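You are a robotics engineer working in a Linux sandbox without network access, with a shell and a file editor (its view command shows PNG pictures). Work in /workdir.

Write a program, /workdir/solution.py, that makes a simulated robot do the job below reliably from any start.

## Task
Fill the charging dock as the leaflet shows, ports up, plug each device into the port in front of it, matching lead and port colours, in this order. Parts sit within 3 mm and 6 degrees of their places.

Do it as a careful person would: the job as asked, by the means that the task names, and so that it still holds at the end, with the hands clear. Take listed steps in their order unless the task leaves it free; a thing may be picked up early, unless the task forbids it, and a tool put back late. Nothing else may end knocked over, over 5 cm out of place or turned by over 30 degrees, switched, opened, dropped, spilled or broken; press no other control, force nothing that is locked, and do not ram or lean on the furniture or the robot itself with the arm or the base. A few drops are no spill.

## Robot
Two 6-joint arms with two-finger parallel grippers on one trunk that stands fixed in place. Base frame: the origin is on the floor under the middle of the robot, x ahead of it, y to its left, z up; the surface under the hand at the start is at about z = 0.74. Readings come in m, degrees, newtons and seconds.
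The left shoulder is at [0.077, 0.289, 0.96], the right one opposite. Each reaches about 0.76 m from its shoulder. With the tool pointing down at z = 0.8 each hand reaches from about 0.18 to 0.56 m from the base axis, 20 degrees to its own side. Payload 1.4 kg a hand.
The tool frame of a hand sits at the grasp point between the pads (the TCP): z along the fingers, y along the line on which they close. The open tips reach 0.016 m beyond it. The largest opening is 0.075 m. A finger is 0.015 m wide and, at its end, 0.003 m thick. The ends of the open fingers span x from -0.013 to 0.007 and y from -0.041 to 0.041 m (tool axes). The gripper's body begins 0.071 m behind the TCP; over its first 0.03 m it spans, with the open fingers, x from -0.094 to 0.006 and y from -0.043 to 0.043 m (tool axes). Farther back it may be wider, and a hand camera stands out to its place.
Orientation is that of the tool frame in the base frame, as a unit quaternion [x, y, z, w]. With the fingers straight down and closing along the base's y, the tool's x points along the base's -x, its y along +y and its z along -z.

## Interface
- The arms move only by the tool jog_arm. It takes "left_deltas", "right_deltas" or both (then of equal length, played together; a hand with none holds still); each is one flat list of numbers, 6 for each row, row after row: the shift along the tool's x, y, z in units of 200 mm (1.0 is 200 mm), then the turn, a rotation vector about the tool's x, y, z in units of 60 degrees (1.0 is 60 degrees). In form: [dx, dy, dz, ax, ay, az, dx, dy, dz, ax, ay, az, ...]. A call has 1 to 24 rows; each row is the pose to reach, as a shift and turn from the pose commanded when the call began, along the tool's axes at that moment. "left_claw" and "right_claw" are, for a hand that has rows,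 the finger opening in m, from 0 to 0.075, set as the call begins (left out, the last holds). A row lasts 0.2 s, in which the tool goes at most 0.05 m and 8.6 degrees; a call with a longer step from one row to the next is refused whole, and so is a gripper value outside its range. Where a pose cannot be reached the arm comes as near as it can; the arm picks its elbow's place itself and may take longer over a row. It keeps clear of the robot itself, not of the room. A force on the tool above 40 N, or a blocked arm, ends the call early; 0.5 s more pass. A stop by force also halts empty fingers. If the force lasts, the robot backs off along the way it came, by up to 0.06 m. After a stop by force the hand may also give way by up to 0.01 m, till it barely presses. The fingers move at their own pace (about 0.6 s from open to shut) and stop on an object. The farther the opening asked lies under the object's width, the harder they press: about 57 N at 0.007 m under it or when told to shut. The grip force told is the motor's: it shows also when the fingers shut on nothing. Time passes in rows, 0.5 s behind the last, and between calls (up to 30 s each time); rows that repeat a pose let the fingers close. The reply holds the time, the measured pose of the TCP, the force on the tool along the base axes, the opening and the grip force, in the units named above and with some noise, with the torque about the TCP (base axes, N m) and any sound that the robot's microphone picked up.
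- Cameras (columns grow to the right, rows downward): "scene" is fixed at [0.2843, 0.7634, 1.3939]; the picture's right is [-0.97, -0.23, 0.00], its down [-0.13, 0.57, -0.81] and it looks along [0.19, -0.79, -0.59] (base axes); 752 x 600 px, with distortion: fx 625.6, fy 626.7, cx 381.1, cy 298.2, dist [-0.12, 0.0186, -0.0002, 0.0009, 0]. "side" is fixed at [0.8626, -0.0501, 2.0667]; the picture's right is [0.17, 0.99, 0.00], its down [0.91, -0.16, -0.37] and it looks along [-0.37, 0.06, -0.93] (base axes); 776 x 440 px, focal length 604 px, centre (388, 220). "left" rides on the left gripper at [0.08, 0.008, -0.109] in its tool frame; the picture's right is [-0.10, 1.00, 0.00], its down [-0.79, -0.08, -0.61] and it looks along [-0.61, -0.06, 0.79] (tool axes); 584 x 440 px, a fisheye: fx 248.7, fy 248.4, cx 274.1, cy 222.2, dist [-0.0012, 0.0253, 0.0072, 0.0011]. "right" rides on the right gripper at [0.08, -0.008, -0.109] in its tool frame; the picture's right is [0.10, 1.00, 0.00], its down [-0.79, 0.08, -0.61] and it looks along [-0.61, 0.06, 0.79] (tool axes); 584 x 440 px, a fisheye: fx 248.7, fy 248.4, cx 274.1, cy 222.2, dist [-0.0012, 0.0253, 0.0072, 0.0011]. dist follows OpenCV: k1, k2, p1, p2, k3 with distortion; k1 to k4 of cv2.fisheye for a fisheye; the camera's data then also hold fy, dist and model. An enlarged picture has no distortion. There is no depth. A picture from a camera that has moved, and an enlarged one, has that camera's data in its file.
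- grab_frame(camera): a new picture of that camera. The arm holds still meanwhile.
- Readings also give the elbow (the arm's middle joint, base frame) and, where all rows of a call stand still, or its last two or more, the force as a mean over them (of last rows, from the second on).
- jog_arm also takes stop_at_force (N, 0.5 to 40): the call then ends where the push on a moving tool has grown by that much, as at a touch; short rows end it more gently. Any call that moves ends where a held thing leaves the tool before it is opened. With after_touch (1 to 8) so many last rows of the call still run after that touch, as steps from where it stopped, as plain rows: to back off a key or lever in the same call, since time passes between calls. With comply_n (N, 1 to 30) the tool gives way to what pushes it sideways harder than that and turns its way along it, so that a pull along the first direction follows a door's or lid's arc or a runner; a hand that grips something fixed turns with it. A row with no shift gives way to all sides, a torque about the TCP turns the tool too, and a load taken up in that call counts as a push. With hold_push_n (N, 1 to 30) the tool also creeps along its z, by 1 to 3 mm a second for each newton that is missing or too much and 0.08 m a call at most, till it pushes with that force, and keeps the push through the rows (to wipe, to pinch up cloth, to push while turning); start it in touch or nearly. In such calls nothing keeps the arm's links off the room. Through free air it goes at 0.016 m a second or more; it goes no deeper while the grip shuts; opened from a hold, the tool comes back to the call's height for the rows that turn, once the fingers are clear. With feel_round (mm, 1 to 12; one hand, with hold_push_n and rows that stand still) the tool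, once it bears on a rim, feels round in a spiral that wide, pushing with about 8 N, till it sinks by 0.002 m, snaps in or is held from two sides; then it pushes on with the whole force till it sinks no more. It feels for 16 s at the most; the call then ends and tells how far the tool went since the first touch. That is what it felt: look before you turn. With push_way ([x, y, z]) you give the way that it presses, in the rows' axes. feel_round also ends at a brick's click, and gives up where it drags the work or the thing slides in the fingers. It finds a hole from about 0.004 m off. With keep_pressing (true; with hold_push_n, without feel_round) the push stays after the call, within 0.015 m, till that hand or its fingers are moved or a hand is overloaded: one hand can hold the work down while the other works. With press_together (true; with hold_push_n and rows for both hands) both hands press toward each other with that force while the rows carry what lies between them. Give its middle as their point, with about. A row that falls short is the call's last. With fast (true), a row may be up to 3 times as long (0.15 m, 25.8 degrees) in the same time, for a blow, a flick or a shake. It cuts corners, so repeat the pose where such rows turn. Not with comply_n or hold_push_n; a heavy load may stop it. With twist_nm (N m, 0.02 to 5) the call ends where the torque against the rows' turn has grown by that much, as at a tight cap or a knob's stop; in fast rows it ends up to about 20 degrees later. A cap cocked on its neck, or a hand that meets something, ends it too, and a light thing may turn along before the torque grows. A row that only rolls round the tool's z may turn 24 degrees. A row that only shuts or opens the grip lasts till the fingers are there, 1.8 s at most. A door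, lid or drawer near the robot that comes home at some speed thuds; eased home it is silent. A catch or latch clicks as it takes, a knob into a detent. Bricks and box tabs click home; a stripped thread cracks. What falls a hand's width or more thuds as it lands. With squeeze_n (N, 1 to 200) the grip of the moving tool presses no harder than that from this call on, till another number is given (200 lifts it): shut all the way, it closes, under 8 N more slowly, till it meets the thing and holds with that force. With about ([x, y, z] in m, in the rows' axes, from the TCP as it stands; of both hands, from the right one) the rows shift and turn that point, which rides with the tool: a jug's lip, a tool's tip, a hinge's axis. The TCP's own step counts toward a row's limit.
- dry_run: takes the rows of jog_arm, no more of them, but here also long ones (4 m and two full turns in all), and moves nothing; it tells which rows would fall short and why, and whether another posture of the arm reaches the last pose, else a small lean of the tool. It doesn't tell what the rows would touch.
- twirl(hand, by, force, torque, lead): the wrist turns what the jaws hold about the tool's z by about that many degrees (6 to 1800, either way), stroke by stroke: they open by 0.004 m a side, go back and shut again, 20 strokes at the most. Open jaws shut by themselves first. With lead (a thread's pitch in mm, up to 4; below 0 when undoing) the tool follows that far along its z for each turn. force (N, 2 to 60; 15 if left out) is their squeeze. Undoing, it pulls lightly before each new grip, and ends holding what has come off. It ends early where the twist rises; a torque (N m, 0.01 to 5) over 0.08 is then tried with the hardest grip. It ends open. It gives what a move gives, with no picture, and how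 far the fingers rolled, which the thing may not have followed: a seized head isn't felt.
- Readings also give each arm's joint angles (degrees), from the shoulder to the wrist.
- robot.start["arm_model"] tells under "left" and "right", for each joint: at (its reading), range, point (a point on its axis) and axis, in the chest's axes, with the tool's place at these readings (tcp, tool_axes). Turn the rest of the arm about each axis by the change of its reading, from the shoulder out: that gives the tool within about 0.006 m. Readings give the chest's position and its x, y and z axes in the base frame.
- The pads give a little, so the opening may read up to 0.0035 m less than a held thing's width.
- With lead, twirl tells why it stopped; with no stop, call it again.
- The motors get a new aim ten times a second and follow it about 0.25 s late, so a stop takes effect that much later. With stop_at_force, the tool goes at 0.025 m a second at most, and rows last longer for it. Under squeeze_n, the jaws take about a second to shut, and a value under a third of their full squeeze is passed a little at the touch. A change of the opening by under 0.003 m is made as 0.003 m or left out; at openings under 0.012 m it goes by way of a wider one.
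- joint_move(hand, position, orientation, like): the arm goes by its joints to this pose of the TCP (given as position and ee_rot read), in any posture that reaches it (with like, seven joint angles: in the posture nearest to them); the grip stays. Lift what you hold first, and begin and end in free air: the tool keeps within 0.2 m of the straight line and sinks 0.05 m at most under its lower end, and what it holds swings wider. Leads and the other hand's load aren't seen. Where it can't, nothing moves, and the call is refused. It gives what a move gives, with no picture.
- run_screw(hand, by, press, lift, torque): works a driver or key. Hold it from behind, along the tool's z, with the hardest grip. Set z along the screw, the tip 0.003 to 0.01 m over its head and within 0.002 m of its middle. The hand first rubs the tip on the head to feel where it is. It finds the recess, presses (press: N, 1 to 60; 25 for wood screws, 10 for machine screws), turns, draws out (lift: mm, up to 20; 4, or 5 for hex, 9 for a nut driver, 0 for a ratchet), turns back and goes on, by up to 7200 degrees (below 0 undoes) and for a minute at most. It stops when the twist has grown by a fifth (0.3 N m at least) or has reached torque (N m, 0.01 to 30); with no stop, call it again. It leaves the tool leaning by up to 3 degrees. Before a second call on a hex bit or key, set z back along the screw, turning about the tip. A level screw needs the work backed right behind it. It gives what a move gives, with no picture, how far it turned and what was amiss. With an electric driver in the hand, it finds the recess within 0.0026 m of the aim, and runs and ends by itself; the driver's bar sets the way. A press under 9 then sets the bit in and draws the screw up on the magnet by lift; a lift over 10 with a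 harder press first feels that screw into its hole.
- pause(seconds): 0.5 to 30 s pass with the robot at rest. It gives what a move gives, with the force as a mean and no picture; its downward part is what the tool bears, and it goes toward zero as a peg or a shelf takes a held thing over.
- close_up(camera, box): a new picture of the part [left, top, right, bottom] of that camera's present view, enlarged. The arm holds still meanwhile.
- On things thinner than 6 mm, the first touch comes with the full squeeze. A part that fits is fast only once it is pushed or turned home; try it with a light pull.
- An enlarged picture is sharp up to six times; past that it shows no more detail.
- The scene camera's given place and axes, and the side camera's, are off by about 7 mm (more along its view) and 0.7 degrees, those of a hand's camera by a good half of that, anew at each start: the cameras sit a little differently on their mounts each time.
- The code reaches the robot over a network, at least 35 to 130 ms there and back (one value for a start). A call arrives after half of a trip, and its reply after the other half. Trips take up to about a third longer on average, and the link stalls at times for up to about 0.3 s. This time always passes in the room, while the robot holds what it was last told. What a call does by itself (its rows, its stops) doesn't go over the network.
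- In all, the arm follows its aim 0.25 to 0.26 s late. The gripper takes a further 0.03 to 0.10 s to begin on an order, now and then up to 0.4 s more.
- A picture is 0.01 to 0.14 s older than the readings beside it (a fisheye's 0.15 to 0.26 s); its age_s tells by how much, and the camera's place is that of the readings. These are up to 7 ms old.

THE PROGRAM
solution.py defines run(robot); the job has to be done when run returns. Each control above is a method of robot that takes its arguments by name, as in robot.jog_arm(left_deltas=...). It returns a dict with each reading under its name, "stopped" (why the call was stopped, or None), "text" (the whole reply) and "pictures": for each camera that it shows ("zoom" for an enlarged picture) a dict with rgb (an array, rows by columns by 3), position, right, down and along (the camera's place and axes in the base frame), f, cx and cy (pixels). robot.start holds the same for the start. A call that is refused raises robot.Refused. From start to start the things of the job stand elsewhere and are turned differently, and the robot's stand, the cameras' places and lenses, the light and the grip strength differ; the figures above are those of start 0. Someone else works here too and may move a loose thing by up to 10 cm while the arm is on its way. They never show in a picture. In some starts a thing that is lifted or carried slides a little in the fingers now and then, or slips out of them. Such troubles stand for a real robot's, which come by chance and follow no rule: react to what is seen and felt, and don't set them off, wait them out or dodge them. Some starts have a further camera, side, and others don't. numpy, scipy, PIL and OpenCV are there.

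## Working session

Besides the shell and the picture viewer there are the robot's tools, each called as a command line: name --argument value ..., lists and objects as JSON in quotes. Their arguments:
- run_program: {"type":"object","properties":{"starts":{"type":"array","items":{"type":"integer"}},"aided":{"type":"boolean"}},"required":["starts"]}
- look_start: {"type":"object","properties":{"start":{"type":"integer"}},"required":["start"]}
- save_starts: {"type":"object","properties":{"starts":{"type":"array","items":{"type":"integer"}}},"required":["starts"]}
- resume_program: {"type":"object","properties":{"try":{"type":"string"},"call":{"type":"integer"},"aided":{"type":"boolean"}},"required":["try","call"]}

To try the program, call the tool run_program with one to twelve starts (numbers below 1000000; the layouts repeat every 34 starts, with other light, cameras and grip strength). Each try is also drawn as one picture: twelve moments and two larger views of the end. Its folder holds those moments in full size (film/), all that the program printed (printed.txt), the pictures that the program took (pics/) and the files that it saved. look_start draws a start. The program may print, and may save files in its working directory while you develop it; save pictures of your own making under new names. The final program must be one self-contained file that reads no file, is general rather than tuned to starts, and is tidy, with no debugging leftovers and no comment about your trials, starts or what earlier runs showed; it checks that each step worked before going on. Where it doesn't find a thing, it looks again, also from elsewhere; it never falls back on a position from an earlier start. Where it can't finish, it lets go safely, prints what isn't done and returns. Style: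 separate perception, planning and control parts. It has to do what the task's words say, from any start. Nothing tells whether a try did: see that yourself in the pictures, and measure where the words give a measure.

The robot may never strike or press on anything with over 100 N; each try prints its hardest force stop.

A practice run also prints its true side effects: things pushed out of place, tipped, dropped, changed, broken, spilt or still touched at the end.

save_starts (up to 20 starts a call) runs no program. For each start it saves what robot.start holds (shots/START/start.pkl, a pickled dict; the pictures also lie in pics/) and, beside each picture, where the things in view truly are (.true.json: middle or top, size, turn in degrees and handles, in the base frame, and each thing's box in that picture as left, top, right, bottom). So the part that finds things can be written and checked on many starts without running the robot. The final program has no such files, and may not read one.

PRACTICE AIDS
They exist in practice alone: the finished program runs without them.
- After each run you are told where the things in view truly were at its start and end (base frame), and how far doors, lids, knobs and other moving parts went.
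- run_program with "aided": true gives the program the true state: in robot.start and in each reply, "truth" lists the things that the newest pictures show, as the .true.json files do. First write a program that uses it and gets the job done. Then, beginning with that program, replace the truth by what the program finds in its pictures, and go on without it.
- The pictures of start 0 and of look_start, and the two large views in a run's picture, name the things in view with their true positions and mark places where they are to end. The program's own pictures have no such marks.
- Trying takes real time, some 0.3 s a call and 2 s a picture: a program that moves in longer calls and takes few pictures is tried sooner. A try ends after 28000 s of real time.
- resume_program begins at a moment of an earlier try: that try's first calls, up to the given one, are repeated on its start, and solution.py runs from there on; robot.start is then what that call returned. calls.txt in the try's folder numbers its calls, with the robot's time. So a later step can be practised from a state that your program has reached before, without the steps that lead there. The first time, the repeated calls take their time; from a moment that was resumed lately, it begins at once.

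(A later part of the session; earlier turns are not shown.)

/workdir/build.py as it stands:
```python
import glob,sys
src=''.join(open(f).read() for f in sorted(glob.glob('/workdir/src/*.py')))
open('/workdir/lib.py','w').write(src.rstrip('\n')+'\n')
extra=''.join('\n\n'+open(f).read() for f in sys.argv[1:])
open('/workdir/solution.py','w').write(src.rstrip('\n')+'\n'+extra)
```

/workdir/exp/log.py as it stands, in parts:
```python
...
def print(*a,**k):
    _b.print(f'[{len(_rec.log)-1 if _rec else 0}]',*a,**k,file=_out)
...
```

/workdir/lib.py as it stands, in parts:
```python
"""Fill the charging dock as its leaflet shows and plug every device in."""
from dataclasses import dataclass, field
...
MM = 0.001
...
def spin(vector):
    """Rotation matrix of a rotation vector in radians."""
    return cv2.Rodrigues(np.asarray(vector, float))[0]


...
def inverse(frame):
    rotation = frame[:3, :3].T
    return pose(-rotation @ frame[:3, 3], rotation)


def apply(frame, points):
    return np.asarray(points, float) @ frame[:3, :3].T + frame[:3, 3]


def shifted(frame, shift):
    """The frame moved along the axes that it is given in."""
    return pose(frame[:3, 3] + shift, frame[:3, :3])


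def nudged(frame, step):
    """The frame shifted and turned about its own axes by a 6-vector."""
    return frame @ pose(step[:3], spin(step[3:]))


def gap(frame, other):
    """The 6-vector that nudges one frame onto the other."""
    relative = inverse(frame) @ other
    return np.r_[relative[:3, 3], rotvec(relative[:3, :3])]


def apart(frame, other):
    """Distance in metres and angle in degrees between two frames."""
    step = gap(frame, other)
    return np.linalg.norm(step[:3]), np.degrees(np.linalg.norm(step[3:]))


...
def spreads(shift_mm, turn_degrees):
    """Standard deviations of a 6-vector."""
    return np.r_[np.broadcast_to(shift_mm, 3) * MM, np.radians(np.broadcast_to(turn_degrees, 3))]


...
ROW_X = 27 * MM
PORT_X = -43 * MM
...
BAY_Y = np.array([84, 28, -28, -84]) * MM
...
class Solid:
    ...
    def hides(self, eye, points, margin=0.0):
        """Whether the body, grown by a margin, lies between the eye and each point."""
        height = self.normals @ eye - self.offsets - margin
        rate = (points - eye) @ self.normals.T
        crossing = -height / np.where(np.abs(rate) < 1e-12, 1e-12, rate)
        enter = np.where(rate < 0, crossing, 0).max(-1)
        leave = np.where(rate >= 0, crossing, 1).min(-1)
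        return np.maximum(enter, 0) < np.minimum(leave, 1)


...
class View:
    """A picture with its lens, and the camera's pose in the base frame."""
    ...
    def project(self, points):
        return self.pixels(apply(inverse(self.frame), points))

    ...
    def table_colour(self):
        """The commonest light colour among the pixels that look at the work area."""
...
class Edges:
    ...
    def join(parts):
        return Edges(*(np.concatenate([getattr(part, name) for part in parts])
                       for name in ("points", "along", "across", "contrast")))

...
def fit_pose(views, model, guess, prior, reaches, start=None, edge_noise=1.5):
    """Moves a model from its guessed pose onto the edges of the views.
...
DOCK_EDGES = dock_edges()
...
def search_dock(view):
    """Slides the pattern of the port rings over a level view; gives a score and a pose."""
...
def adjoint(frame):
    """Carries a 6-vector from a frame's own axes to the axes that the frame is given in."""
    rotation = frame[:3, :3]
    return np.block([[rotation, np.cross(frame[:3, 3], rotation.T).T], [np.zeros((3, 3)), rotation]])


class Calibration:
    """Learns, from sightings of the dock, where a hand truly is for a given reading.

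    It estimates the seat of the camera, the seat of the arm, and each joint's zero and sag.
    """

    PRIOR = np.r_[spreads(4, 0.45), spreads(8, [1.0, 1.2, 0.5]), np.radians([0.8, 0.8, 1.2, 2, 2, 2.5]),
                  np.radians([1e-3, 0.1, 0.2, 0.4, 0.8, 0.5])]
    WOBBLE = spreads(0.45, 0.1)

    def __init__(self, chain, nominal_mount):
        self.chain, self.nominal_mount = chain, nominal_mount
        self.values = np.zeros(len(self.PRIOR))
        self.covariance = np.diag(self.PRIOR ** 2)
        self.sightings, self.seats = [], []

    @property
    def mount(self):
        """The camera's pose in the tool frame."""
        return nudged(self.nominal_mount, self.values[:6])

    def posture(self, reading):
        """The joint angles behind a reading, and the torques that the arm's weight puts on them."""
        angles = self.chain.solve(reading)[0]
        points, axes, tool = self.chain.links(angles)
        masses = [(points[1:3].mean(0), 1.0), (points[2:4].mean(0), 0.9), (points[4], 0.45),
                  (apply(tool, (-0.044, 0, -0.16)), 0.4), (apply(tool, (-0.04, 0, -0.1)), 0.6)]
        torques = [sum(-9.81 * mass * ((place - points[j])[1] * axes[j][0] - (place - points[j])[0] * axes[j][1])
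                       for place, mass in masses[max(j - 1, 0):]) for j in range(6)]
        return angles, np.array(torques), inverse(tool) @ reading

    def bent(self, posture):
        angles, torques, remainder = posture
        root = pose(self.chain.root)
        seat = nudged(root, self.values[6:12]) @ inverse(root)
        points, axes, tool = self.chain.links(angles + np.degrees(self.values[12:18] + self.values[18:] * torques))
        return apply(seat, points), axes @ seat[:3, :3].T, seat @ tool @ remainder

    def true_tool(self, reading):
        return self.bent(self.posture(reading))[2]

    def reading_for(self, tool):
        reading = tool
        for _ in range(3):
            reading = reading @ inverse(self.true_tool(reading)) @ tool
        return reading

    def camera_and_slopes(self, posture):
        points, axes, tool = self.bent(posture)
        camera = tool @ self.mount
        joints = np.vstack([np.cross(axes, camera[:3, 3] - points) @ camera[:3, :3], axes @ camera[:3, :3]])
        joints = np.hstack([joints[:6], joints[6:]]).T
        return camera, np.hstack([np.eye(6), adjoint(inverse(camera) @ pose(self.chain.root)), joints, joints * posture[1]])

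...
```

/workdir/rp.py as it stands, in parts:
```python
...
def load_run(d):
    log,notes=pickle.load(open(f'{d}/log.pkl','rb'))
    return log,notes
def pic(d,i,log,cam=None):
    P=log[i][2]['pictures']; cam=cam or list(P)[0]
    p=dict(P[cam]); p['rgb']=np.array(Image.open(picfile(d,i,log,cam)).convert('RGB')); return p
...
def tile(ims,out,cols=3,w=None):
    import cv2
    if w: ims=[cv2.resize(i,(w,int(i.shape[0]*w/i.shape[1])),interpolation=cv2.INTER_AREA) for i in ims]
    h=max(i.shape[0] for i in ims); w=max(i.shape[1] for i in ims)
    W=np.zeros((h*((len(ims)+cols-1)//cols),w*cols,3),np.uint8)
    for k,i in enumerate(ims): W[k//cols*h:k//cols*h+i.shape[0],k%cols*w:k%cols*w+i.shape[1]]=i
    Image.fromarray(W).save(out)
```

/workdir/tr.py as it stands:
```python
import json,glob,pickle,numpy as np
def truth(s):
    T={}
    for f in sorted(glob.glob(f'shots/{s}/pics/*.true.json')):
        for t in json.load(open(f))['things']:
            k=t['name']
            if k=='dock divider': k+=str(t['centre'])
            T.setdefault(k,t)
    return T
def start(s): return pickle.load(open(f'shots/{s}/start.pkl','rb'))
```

```bash
cd /workdir && cat > an8.py <<'E'
from rp import *
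from lib import *
np.set_printoptions(linewidth=200,suppress=True,precision=2)
def box(x,y,z): return np.array(list(itertools.product(x,y,z)),float)
def parts(w):
    P=[]
    for s in(-1,1):
        P.append(np.array([(x,s*(w/2+y),z) for xs,ys,z in(((-5,6),(0,3),16),((-29,6),(0,7.7),-12)) for x in xs for y in ys],float))
        P.append(np.array([(x,s*(w/2+y),z) for xs,ys,z in(((-29,6),(0,7.7),-12),((-94,6),(0,28),-71)) for x in xs for y in ys],float))
    P.append(box((-94,6),(-43,43),(-101,-71)))
    P.append(box((-79,-9),(-35,35),(-190,-101)))
    P.append(box((6,70),(-15,15),(-135,-105)))
    P.append(box((70,108),(-28,12),(-140,-100)))
    return P
ims=[]
for s in (0,2,9,16,25,33):
    d=f'runs/007_start{s}'; log,notes=load_run(d)
    n=[n for n in notes if n[0]=='hand'][0]; dock=[n for n in notes if n[0]=='cal'][0][2]
    for i,cam in ((n[1],'scene'),(n[1]+1,'side')):
        if not log[i][2]['pictures']: continue
        cam=log[i][1]['camera']
        v0=View(pic(d,0,log,cam)); sc,F=search_dock(v0)
        f=fit_pose([v0],lambda v,fr:DOCK_EDGES,F,spreads(10,1.5),[6*MM,4*MM,3*MM,2*MM])
        v=View(pic(d,i,log)); v.frame=dock@inverse(f.frame)@v.frame
        im=cv2.convertScaleAbs(v.rgb,alpha=1.7)
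        for P in parts(75):
            px=v.project(apply(n[2],P*MM)).astype(np.float32)
            cv2.polylines(im,[cv2.convexHull(px).astype(np.int32)],True,(0,255,0),1)
        ims.append(im)
print([i.shape for i in ims])
tile([cv2.resize(i,(int(i.shape[1]*520/max(i.shape[:2])),int(i.shape[0]*520/max(i.shape[:2]))),interpolation=cv2.INTER_AREA) for i in ims],'/tmp/f.png',4)
E
time python3 an8.py
```

```text
[(599, 752, 3), (440, 776, 3), (599, 752, 3), (440, 776, 3), (599, 752, 3), (440, 776, 3), (599, 752, 3), (440, 776, 3), (599, 752, 3), (440, 776, 3), (599, 752, 3), (440, 776, 3)]
real	0m2.946s
user	0m3.059s
sys	0m0.096s
```

View /tmp/f.png

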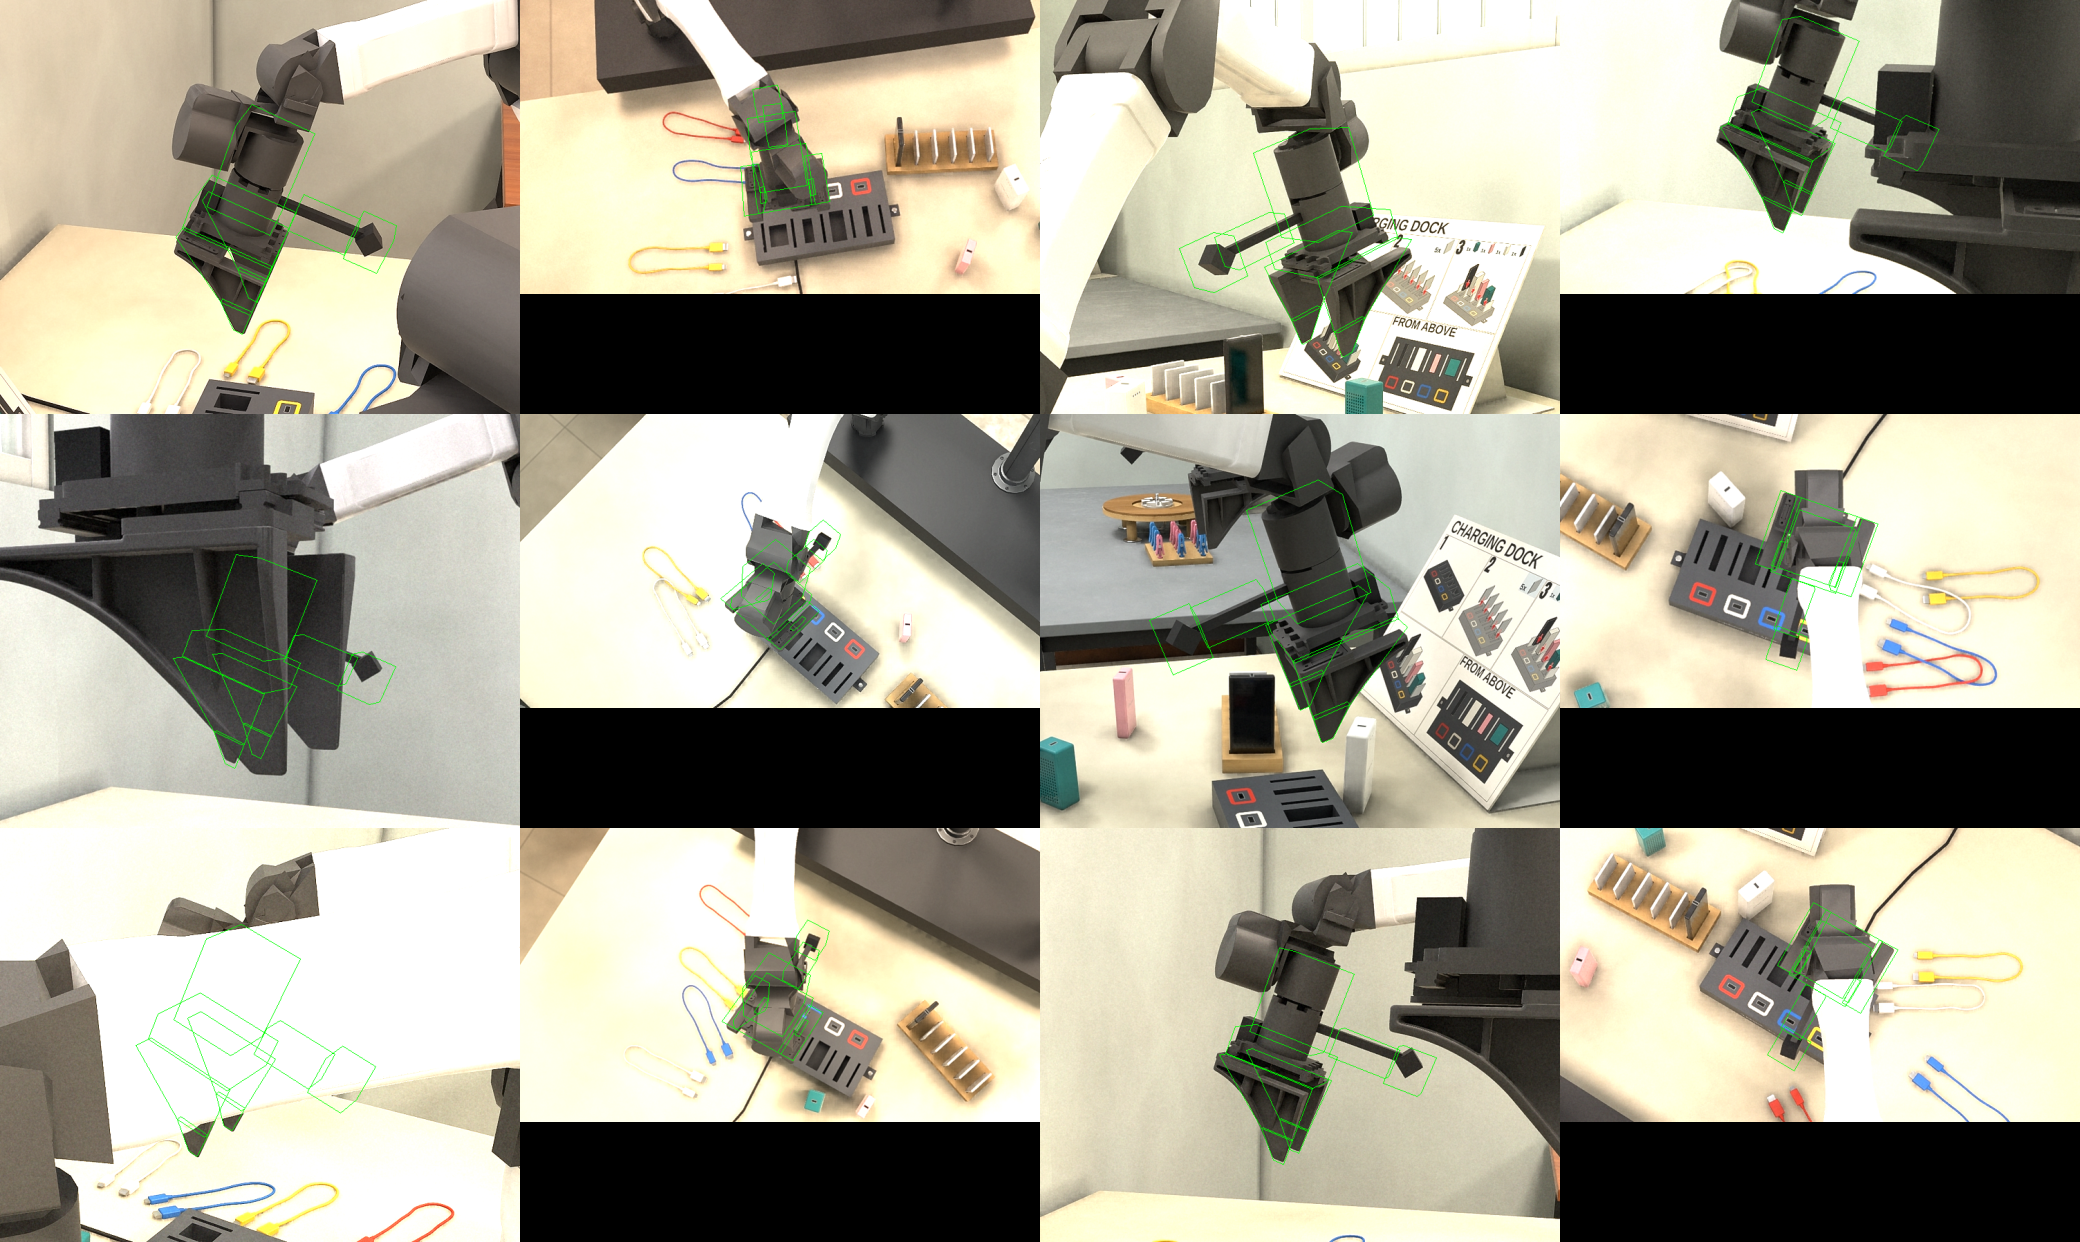

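```bash
cd /workdir && cat > /tmp/a.py <<'E'
import sys; sys.path.insert(0,'/workdir')
from rp import *
from lib import *
out=[]
for d in ['runs/006_start0','runs/006_start1','runs/006_start21','runs/006_start4']+[f'runs/007_start{s}' for s in (0,2,9,16,25,33)]:
    log,notes=load_run(d)
    from tr import truth
    T=truth(int(d.split('start')[1]))
    for nm in('wide red plug','wide white plug'):
      if nm not in T: continue
      p=np.array(T[nm]['centre'])
      for i,l in enumerate(log):
        if l[0]=='close_up' and l[1]['camera'] in('left','right'):
            P=dict(l[2]['pictures']['zoom']); P['rgb']=np.zeros((584,584,3),np.uint8)
            to=np.array([P['right'],P['down'],P['along']])@(p-P['position']); u=to[:2]/to[2]*P['f']+[P['cx'],P['cy']]
            if to[2]>0 and 40<u[0]<540 and 40<u[1]<400: out.append((P['f']/to[2],d,i,u,nm))
out.sort(key=lambda o:-o[0]); ims=[]
for o in out[:12]:
    log,_=load_run(o[1]); im=pic(o[1],o[2],log)['rgb']; u=np.clip(o[3].astype(int),110,474)
    ims.append(cv2.resize(im[u[1]-110:u[1]+110,u[0]-110:u[0]+110],(400,400),interpolation=cv2.INTER_CUBIC))
print([int(o[0]) for o in out[:12]]); tile(ims,'/tmp/f.png',4)
print(T['wide red plug'],T['narrow red plug'],T['short red lead'])
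E
python3 /tmp/a.py
```

```text
[2576, 2538, 2508, 2431, 2420, 2392, 2324, 2195, 2192, 2191, 2120, 2083]
{'name': 'wide red plug', 'centre': [0.306, -0.076, 0.744], 'size': [0.017, 0.009, 0.035], 'yaw': -30.0, 'tilt': 90, 'foot_top_z': [0.74, 0.749], 'box': [25, 189, 40, 201]} {'name': 'narrow red plug', 'centre': [0.338, -0.096, 0.744], 'size': [0.013, 0.008, 0.032], 'yaw': -30.0, 'tilt': 90, 'foot_top_z': [0.74, 0.748], 'box': [29, 203, 42, 212]} {'name': 'short red lead', 'centre': [0.272, -0.172, 0.742], 'corners': [[0.328, -0.114, 0.744], [0.295, -0.095, 0.744], [0.228, -0.219, 0.742], [0.253, -0.233, 0.742]], 'top_z': 0.744, 'box': [-14, 170, 31, 208]}
```

View /tmp/f.png

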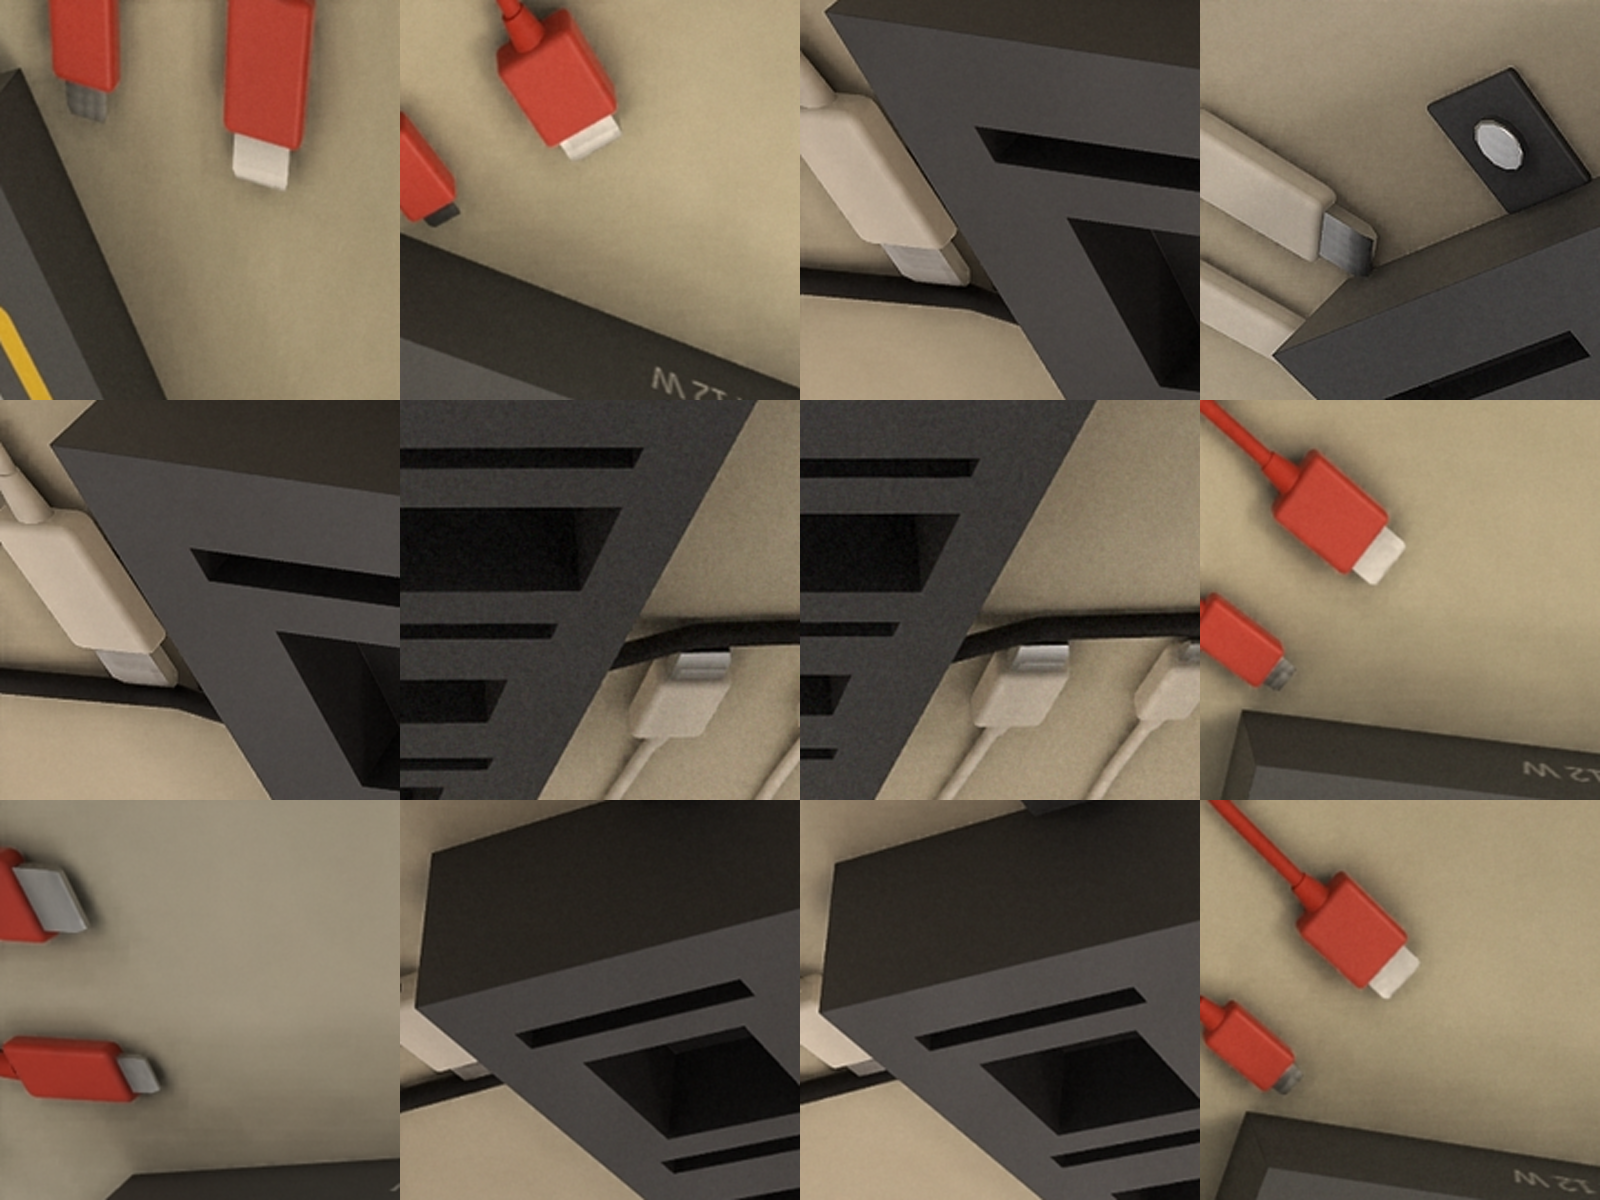

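```bash
cd /workdir && cp -r src src_old && cat > src/00_head.py <<'E'
"""Fill the charging dock as its leaflet shows and plug every device in."""
from dataclasses import dataclass, field
import itertools

import cv2
import numpy as np
from scipy import ndimage
from scipy.sparse.csgraph import dijkstra
from scipy.spatial import ConvexHull
from scipy.spatial.transform import Rotation

MM = 0.001
TABLE_Z = 0.74
X, Y, Z = np.eye(3)


class Setback(Exception):
    """A step did not go as planned; the job takes stock and tries again."""


# ======================================================================
# Geometry. A frame is a 4 x 4 matrix; most helpers also take stacks of them.
# ======================================================================

def unit(v):
    v = np.asarray(v, float)
    return v / np.maximum(np.linalg.norm(v, axis=-1, keepdims=True), 1e-12)


def dot(a, b):
    return np.sum(a * b, axis=-1)


def cross_matrix(vector):
    return np.cross(np.eye(3), np.asarray(vector, float)[..., None, :])


def spin(vector):
    """Rotation matrix of a rotation vector in radians."""
    angle, cross = np.linalg.norm(vector, axis=-1)[..., None, None] / np.pi, cross_matrix(vector)
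    return np.eye(3) + np.sinc(angle) * cross + 0.5 * np.sinc(angle / 2) ** 2 * cross @ cross


def turn(axis, degrees):
    return spin(np.radians(degrees)[..., None] * np.asarray(axis, float))


def pose(position=(0, 0, 0), rotation=np.eye(3)):
    frame = np.zeros(np.broadcast_shapes(np.shape(position)[:-1], np.shape(rotation)[:-2]) + (4, 4))
    frame[..., :3, :3], frame[..., :3, 3], frame[..., 3, 3] = rotation, position, 1
    return frame


def inverse(frame):
    return np.linalg.inv(frame)


def apply(frame, points):
    """Points carried by one frame; a stack of frames gives a stack of point sets."""
    shift = frame[:3, 3] if frame.ndim == 2 else frame[..., None, :3, 3]
    return np.asarray(points, float) @ frame[..., :3, :3].swapaxes(-1, -2) + shift


def shifted(frame, shift):
    """The frame moved along the axes that it is given in."""
    return pose(frame[..., :3, 3] + shift, frame[..., :3, :3])


def nudged(frame, step):
    """The frame shifted and turned about its own axes by a 6-vector."""
    return frame @ pose(step[..., :3], spin(step[..., 3:]))


def gap(frame, other):
    """The 6-vector that nudges one frame onto the other."""
    relative = inverse(frame) @ other
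    return np.concatenate([relative[..., :3, 3], Rotation.from_matrix(relative[..., :3, :3]).as_rotvec()], -1)


def apart(frame, other):
    """Distance in metres and angle in degrees between two frames."""
    step = gap(frame, other)
    return np.linalg.norm(step[..., :3], axis=-1), np.degrees(np.linalg.norm(step[..., 3:], axis=-1))


def line(start, goal, step=10 * MM, degrees=4.0):
    """Frames on the straight way from one frame to another, without the first."""
    distance, angle = apart(start, goal)
    count = int(max(distance / step, angle / degrees)) + 1
    return nudged(start, np.arange(1, count + 1)[:, None] / count * gap(start, goal))


def flat_pose(x, y, z, yaw):
    return pose((x, y, z), turn(Z, yaw))


def yaw_of(frame):
    return np.degrees(np.arctan2(frame[1, 0], frame[0, 0]))


def wrap(degrees, period=360.0):
    return (degrees + period / 2) % period - period / 2


def spreads(shift_mm, turn_degrees):
    """Standard deviations of a 6-vector."""
    return np.r_[np.broadcast_to(shift_mm, 3) * MM, np.radians(np.broadcast_to(turn_degrees, 3))]


def lattice(xs, ys, zs):
    return np.array(list(itertools.product(xs, ys, zs)), float)


CUBE = lattice(*[(-0.5, 0.5)] * 3)


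class Solid:
    """A convex body, given by its corners and the planes of its faces."""

    def __init__(self, corners, normals, offsets):
        self.corners, self.normals, self.offsets = corners, normals, offsets

    @staticmethod
    def box(frame, size):
        size = np.asarray(size, float)
        return Solid(CUBE * size, np.vstack([np.eye(3), -np.eye(3)]), np.tile(size / 2, 2)).placed(frame)

    @staticmethod
    def hull(corners):
        planes = np.unique(ConvexHull(corners).equations.round(6), axis=0)
        return Solid(corners, planes[:, :3], -planes[:, 3])

    def placed(self, frame):
        normals = self.normals @ frame[:3, :3].T
        return Solid(apply(frame, self.corners), normals, self.offsets + normals @ frame[:3, 3])

    def distance(self, points):
        """How far points lie outside a box; below zero inside."""
        heights = points @ self.normals.T - self.offsets
        return np.linalg.norm(np.maximum(heights, 0), axis=-1) + np.minimum(heights.max(-1), 0)

    def hides(self, eye, points, margin=0.0):
        """Whether the body, grown by a margin, lies between the eye and each point."""
        height = self.normals @ eye - self.offsets - margin
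        rate = (points - eye) @ self.normals.T
        crossing = -height / np.where(np.abs(rate) < 1e-12, 1e-12, rate)
        enter = np.where(rate < 0, crossing, 0).max(-1)
        leave = np.where(rate >= 0, crossing, 1).min(-1)
        return np.maximum(enter, 0) < np.minimum(leave, 1)


def in_sight(eye, points, solids, margin=MM):
    seen = np.ones(points.shape[:-1], bool)
    for solid in solids:
        seen &= ~solid.hides(eye, points, margin)
    return seen
E
rm src/12_solid.py
cat > src/50_kin.py <<'E'


# ======================================================================
# Planning: the arm's kinematics
# ======================================================================

JOINTS = [0, 1, 3, 4, 5, 6]
DOWN = np.diag([-1.0, 1.0, -1.0])


def hand_rotation(yaw=0.0, tilt=0.0):
    """Fingers down and camera toward the robot, then tilted fingers-forward, then yawed."""
    return turn(Z, yaw) @ turn(-Y, tilt) @ DOWN


class Chain:
    """Forward and inverse kinematics of one arm. Angles are in degrees."""

    def __init__(self, model, chest):
        self.home = np.array(model["at"])[JOINTS]
        self.limits = np.array(model["range"])[JOINTS]
        self.points = apply(chest, np.array(model["point"])[JOINTS])
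        self.axes = unit(np.array(model["axis"])[JOINTS] @ chest[:3, :3].T)
        self.tool = chest @ pose(model["tcp"], Rotation.from_matrix(np.array(model["tool_axes"]).T).as_matrix())
        self.twists = pose(np.cross(self.points, self.axes), cross_matrix(self.axes)) - np.diag([0, 0, 0, 1])
        self.side = np.sign(self.points[0, 1])
        base, shoulder, elbow, wrist, knuckle, flange = self.points
        crossing = flange + self.axes[5] * np.dot(knuckle - flange, self.axes[5])
        self.crossing = np.r_[apply(inverse(self.tool), crossing), 1]
        self.root = np.r_[base[:2], shoulder[2]]
        self.lengths = np.linalg.norm([shoulder - self.root, elbow - shoulder, wrist - elbow, crossing - wrist], axis=1)
        self.zero = np.zeros(6)
        self.zero = self.home - self.solve(self.tool)[0]

    def links(self, angles):
        """Points and axes of the joints, and the pose of the tool."""
        changes = np.radians(angles - self.home)[..., None, None]
        steps = np.eye(4) + np.sin(changes) * self.twists + (1 - np.cos(changes)) * (self.twists @ self.twists)
        frames = np.stack(list(itertools.accumulate(np.moveaxis(steps, -3, 0), np.matmul)), -3)
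        points = dot(frames[..., :3, :3], self.points[:, None]) + frames[..., :3, 3]
        return points, dot(frames[..., :3, :3], self.axes[:, None]), frames[..., 5, :, :] @ self.tool

    def forward(self, angles):
        return self.links(angles)[2]

    def solve(self, tool):
        """Joint angles for a tool pose, and how many metres are left before the arm is stretched."""
        offset, upper, lower, drop = self.lengths
        crossing = (tool @ self.crossing)[..., :3] - self.root
        bearing = np.arctan2(crossing[..., 1], crossing[..., 0])
        out = unit(crossing * (1, 1, 0))
        tool_x, tool_y, tool_z = (tool[..., :3, k] for k in range(3))
        pitch = np.arctan2(dot(tool_z, out), tool_z[..., 2]) % (2 * np.pi)
        swing = np.arcsin(np.clip(dot(tool_z, np.cross(Z, out)), -1, 1))
        hinge = np.cos(pitch)[..., None] * out - np.sin(pitch)[..., None] * Z
        roll = np.arctan2(dot(hinge, tool_y), dot(hinge, tool_x))
        far = dot(crossing, out) - offset - drop * np.sin(pitch)
        high = crossing[..., 2] - drop * np.cos(pitch)
        span = np.hypot(far, high)
        bend = np.arccos(np.clip((span ** 2 - upper ** 2 - lower ** 2) / (2 * upper * lower), -1, 1))
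        lean = np.arctan2(far, high) - np.arctan2(lower * np.sin(bend), upper + lower * np.cos(bend))
        angles = [-self.side * bearing, lean, bend, pitch - lean - bend, self.side * swing, self.side * roll]
        return np.degrees(np.stack(angles, -1)) + self.zero, upper + lower - span

    def slack(self, tool):
        """Room to the nearest limit: degrees of a joint, or millimetres of stretch."""
        angles, spare = self.solve(tool)
        return np.minimum(np.minimum(angles - self.limits[:, 0], self.limits[:, 1] - angles).min(-1), spare / MM)


def chains_of(start):
    chest = pose(start["chest position"], Rotation.from_matrix(np.array(start["chest axes"]).T).as_matrix())
    return {hand: Chain(start["arm_model"][hand], chest) for hand in ("left", "right")}
E
python3 - <<'E'
s=open('/workdir/src/52_calib.py').read()
a=s.index('    def posture(self'); b=s.index('    def camera_and_slopes')
s=s[:a]+'''    def posture(self, reading):
        """The joint angles behind a reading, and the torques that the arm's weight puts on them."""
        angles = self.chain.solve(reading)[0]
        points, axes, tool = self.chain.links(angles)
        places = np.concatenate([self.LINK_MIDDLES @ points, apply(tool, self.HAND_MIDDLES)], -2)
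        levers = np.cross(places[..., None, :, :] - points[..., None, :], -9.81 * Z)
        torques = dot(dot(levers, axes[..., None, :]), self.BORNE)
        return angles, torques, inverse(tool) @ reading

    def bent(self, posture):
        """Points and axes of the joints, and the pose of the tool, as they truly are."""
        angles, torques, remainder = posture
        root = pose(self.chain.root)
        seat = nudged(root, self.values[6:12]) @ inverse(root)
        points, axes, tool = self.chain.links(angles + np.degrees(self.values[12:18] + self.values[18:] * torques))
        return apply(seat, points), axes @ seat[:3, :3].T, seat @ tool @ remainder

    def true_tool(self, reading):
        return self.bent(self.posture(reading))[2]

    def reading_for(self, tool):
        reading = tool
        for _ in range(3):
            reading = reading @ inverse(self.true_tool(reading)) @ tool
        return reading

'''+s[b:]
s=s.replace('''    WOBBLE = spreads(0.45, 0.1)
''','''    WOBBLE = spreads(0.45, 0.1)
    LINK_MIDDLES = np.array([[0, 0.5, 0.5, 0, 0, 0], [0, 0, 0.5, 0.5, 0, 0], [0, 0, 0, 0, 1, 0]])
    HAND_MIDDLES = np.array([(-0.044, 0, -0.16), (-0.04, 0, -0.1)])
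    BORNE = np.triu(np.ones((6, 5)), -1) * [1.0, 0.9, 0.45, 0.4, 0.6]
''')
s=s.replace("np.block([[rotation, np.cross(frame[:3, 3], rotation.T).T], [np.zeros((3, 3)), rotation]])","np.block([[rotation, cross_matrix(frame[:3, 3]) @ rotation], [np.zeros((3, 3)), rotation]])")
open('/workdir/src/52_calib.py','w').write(s)
E
python3 - <<'E'
import glob
open('/workdir/lib_old.py','w').write(''.join(open(f).read() for f in sorted(glob.glob('/workdir/src_old/*.py'))))
E
python3 build.py; cat > /tmp/a.py <<'E'
import sys,time; sys.path.insert(0,'/workdir')
import lib,lib_old,numpy as np
from tr import start
np.set_printoptions(precision=3,suppress=True,linewidth=200)
s=start(3); rng=np.random.default_rng(0)
for h in('left','right'):
    a,b=lib.chains_of(s)[h],lib_old.chains_of(s)[h]
    K,L=lib.Calibration(a,np.eye(4)),lib_old.Calibration(b,np.eye(4)); K.values=L.values=rng.normal(size=24)*K.PRIOR
    T=lib.pose(rng.uniform([.3,-.1,.8],[.45,.1,.9],(5,3)),lib.hand_rotation(rng.uniform(-40,40,5),rng.uniform(0,40,5)))
    print(np.abs(a.solve(T)[0]-[b.solve(t)[0] for t in T]).max(),np.abs(K.true_tool(T)-[L.true_tool(t) for t in T]).max(),np.abs(K.true_tool(K.reading_for(T))-T).max(),np.abs(K.true_tool(T[0])-L.true_tool(T[0])).max(),a.slack(T))
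    t=time.time(); K.reading_for(np.tile(T,(100,1,1))); print(time.time()-t)
    print(a.limits.T,a.lengths,a.crossing)
E
python3 /tmp/a.py
```

```text
1.2904961153026306e-06 3.9681150365566964e-08 1.393771714264247e-06 3.925628122569691e-08 [28.674 60.591 33.874 50.704 25.445]
0.013453006744384766
[[-148.  -88.    2.  -88.    2. -118.]
 [ 173.  118.  175.   88.  178.  118.]] [0.02  0.264 0.252 0.074] [-0.044 -0.    -0.166  1.   ]
9.717372257966872e-07 3.863679831628275e-08 1.0004304258126595e-05 3.2777544900497446e-08 [36.222 58.907 67.732 20.424  7.96 ]
0.013447761535644531
[[-148.  -88.    2.  -88.    2. -118.]
 [ 173.  118.  175.   88.  178.  118.]] [0.02  0.264 0.252 0.074] [-0.044  0.    -0.166  1.   ]
```

```bash
cd /workdir && cat > /tmp/a.py <<'E'
import sys,time,pickle; sys.path.insert(0,'/workdir')
from lib import *
from tr import start,truth
np.set_printoptions(precision=0,suppress=True,linewidth=220)
C=chains_of(start(0))
yaws=np.arange(-180,180,5.)
def rng(ok):
    if not ok.any(): return '      -     '
    if ok.all(): return '    all     '
    k=np.argmin(ok); o=np.roll(ok,-k); y=np.roll(yaws,-k)[o]
    return f'{y[0]:5.0f}..{y[-1]:4.0f}{"*" if (np.diff(np.flatnonzero(o))>1).any() else " "}'
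for h in('right','left'):
  print(h,'tip direction (deg from +x) reachable with lean 35')
  for x in (.22,.28,.34,.4,.46,.52,.58):
    print(x,end=' ')
    for y in (.1,0,-.1,-.2,-.3,-.4,-.5):
        T=pose((x,y,.756),hand_rotation(yaws-180,-35))
        print(rng((C[h].slack(T)>4)&(C[h].slack(shifted(T,(0,0,.04)))>4)),end='|')
    print()
print('insert')
for h in C:
  for dx in(.475,.525):
    for dy in (0,-.1,-.2):
        print(h,dx,dy,[int(min(C[h].slack(pose((dx+px,dy+y,z+k),hand_rotation(0,55))) for k in(0,.03))) for px,zs in((PORT_X,[.8]*4),(ROW_X,[.9,.88,.87,.86])) for y,z in zip(BAY_Y,zs)])
print('max x at table by tilt, y=-0.3')
for t in (0,15,30,45,55): print(t,max(x for x in np.arange(.3,.9,.005) if C['right'].slack(pose((x,-.3,.756),hand_rotation(0,t)))>5))
for s in range(34):
    T=truth(s); print(s,[(k.split()[0][0]+k.split()[1][0],T[k]['centre'][:2],int(T[k]['yaw'])) for k in T if 'plug' in k and 'wide' in k],end='; ')
E
python3 /tmp/a.py
```

```text
right tip direction (deg from +x) reachable with lean 35
0.22   -40.. 175*|  -75..-160*|   95..  10 |   75.. -10 |   45.. -45 |   10.. -75 |  -10.. -95 |
0.28   -40.. 160*|  -70..-180*|   90..  -5 |   65.. -15 |   40.. -40 |   15.. -65 |    5.. -90 |
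0.34   -35.. 145*|  -65.. 160*| -100.. 175*|   70.. -30 |   45.. -45 |   30.. -70 | -175.. 100*|
0.4   -30.. 130*|  -60.. 140*|  -85.. 150*| -115.. 150*| -140.. 140*| -150.. 115*| -150..  85*|
0.46   -25.. 115*|  -50.. 125*|  -75.. 130*| -100.. 125*| -115.. 115*| -125.. 100*| -130..  75*|
0.52       -     |  -40.. 105*|  -65.. 110*|  -85.. 110*| -100.. 100*| -110..  85*| -110..  65*|
0.58       -     |  -30..  90*|  -50..  90*|  -70..  90*|  -80..  80*|  -90..  70*|  -90..  50*|
left tip direction (deg from +x) reachable with lean 35
0.22   -10.. -95 |  -10..-115*| -175..  40*| -155..  10*|      -     |      -     |      -     |
0.28     5.. -90 |    0..-105*| -160..  40*| -140..  10*|      -     |      -     |      -     |
0.34  -175.. 100*| -160..  65*| -145..  35*| -125..   5*|      -     |      -     |      -     |
0.4  -150..  85*| -145..  60*| -130..  30*|      -     |      -     |      -     |      -     |
0.46  -130..  75*| -125..  50*| -115..  25*|      -     |      -     |      -     |      -     |
0.52  -110..  65*| -105..  40*|      -     |      -     |      -     |      -     |      -     |
0.58   -90..  50*|  -90..  30*|      -     |      -     |      -     |      -     |      -     |
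insert
left 0.475 0 [42, 51, 48, 45, 61, 56, 52, 49]
left 0.475 -0.1 [48, 45, 43, 24, 53, 50, 27, -16]
left 0.475 -0.2 [44, 35, -16, -69, 28, -11, -57, -104]
left 0.525 0 [52, 55, 51, 48, 64, 59, 55, 34]
left 0.525 -0.1 [52, 49, 46, 2, 56, 37, 0, -42]
left 0.525 -0.2 [46, 13, -36, -87, 0, -37, -81, -126]
right 0.475 0 [45, 48, 51, 42, 49, 52, 56, 60]
right 0.475 -0.1 [50, 45, 35, 28, 55, 60, 54, 47]
right 0.475 -0.2 [37, 29, 24, 22, 58, 50, 44, 42]
right 0.525 0 [48, 51, 55, 53, 23, 55, 59, 64]
right 0.525 -0.1 [54, 55, 46, 39, 58, 63, 66, 59]
right 0.525 -0.2 [48, 41, 36, 34, 67, 62, 57, 54]
max x at table by tilt, y=-0.3
0 0.5450000000000002
15 0.6050000000000002
30 0.6700000000000004
45 0.7300000000000004
55 0.7600000000000005
0 [('wr', [0.268, -0.177], -24), ('ww', [0.583, -0.131], 2)]; 1 [('wr', [0.353, -0.116], -26), ('ww', [0.66, -0.164], -33)]; 2 [('wr', [0.319, -0.099], -30), ('ww', [0.643, -0.144], -11)]; 3 [('wr', [0.273, -0.194], -33), ('ww', [0.555, -0.187], -25)]; 4 [('wr', [0.277, -0.198], -16), ('ww', [0.676, -0.212], -21)]; 5 [('wr', [0.406, -0.401], -17), ('ww', [0.674, -0.434], -3)]; 6 [('wr', [0.384, -0.452], -17), ('ww', [0.66, -0.345], -12)]; 7 [('wr', [0.303, -0.291], -11), ('ww', [0.636, -0.333], 20)]; 8 [('wr', [0.38, -0.366], -37), ('ww', [0.679, -0.309], 18)]; 9 [('wr', [0.339, -0.215], -7), ('ww', [0.63, -0.28], -15)]; 10 [('wr', [0.316, -0.205], 32), ('ww', [0.672, -0.165], 0)]; 11 [('wr', [0.385, -0.238], 28), ('ww', [0.587, -0.113], 0)]; 12 [('wr', [0.33, -0.253], -25), ('ww', [0.712, -0.309], -39)]; 13 [('wr', [0.325, -0.322], 0), ('ww', [0.712, -0.202], -7)]; 14 [('wr', [0.31, -0.208], 25), ('ww', [0.683, -0.314], 11)]; 15 [('wr', [0.424, -0.299], -8), ('ww', [0.667, -0.369], 9)]; 16 [('wr', [0.387, -0.315], 26), ('ww', [0.532, -0.252], -6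)]; 17 [('wr', [0.331, -0.205], -8), ('ww', [0.678, -0.246], -23)]; 18 [('wr', [0.267, -0.192], 19), ('ww', [0.679, -0.148], -36)]; 19 [('wr', [0.306, -0.213], -23), ('ww', [0.604, -0.36], 6)]; 20 [('wr', [0.286, -0.163], -27), ('ww', [0.646, -0.124], 1)]; 21 [('wr', [0.388, -0.253], -9), ('ww', [0.633, -0.212], -9)]; 22 [('wr', [0.32, -0.316], -35), ('ww', [0.598, -0.203], -21)]; 23 [('wr', [0.343, -0.313], -53), ('ww', [0.619, -0.323], -8)]; 24 [('wr', [0.394, -0.162], -20), ('ww', [0.681, -0.159], 9)]; 25 [('wr', [0.313, -0.269], -11), ('ww', [0.665, -0.224], 4)]; 26 [('wr', [0.35, -0.29], 5), ('ww', [0.638, -0.374], 27)]; 27 [('wr', [0.276, -0.225], -26), ('ww', [0.705, -0.27], 2)]; 28 [('wr', [0.425, -0.264], -19), ('ww', [0.724, -0.287], 13)]; 29 [('wr', [0.352, -0.296], 16), ('ww', [0.622, -0.234], 17)]; 30 [('wr', [0.3, -0.156], 28), ('ww', [0.657, -0.184], -30)]; 31 [('wr', [0.331, -0.299], -23), ('ww', [0.727, -0.289], -30)]; 32 [('wr', [0.353, -0.236], 24), ('ww', [0.704, -0.262], -10)]; 33 [('wr', [0.306, -0.076], -30), ('ww', [0.539, -0.148], 32)]; 
```

```bash
cd /workdir && cat > /tmp/a.py <<'E'
import sys; sys.path.insert(0,'/workdir')
from rp import *
from lib import *
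np.set_printoptions(linewidth=200,suppress=True,precision=2)
# gain constancy: table colour at the same table spots across pictures
for s in (0,2,9,16,25,33):
    d=f'runs/007_start{s}'; log,notes=load_run(d)
    out=[]
    for n in notes:
        if n[0] in('thing','rack'):
            v=View(pic(d,n[2],log)); v.frame=n[3]; out.append(v.table_colour())
    out=np.array(out); print(s,View(pic(d,0,log,'left')).table_colour(),out[:,1].astype(int),(out[:,2]/out[:,0]).round(3))
d='runs/007_start9'; log,notes=load_run(d)
ims=[pic(d,n[2],log)['rgb'] for n in notes if n[0] in('thing','rack')]
tile(ims,'/tmp/g.png',4,400)
E
python3 /tmp/a.py
```

```text
0 [159.81 143.21 116.69] [139 142 144 144 131 134 150 140 146 132 143] [0.72 0.73 0.73 0.72 0.71 0.71 0.73 0.73 0.73 0.73 0.73]
2 [174.9  161.01 133.3 ] [147 166 134 168 161 156 165 186 177 155] [0.73 0.76 0.74 0.77 0.75 0.75 0.77 0.76 0.76 0.75]
9 [145.37 134.94 115.46] [110 118 113 121 128 128 132 141 138 129] [0.77 0.79 0.79 0.78 0.79 0.79 0.79 0.8  0.79 0.8 ]
16 [156.35 138.9  117.73] [115 128 131 138 125 132 128 128 132] [0.73 0.75 0.75 0.75 0.74 0.75 0.74 0.75 0.74]
25 [182.03 160.13 129.46] [144 167 168 179 149 175 173 180] [0.69 0.71 0.71 0.71 0.69 0.72 0.72 0.71]
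33 [173.97 159.52 132.95] [127 145 144 148 154 150 147 148 155 149] [0.75 0.76 0.76 0.77 0.76 0.76 0.75 0.77 0.76 0.76]
```

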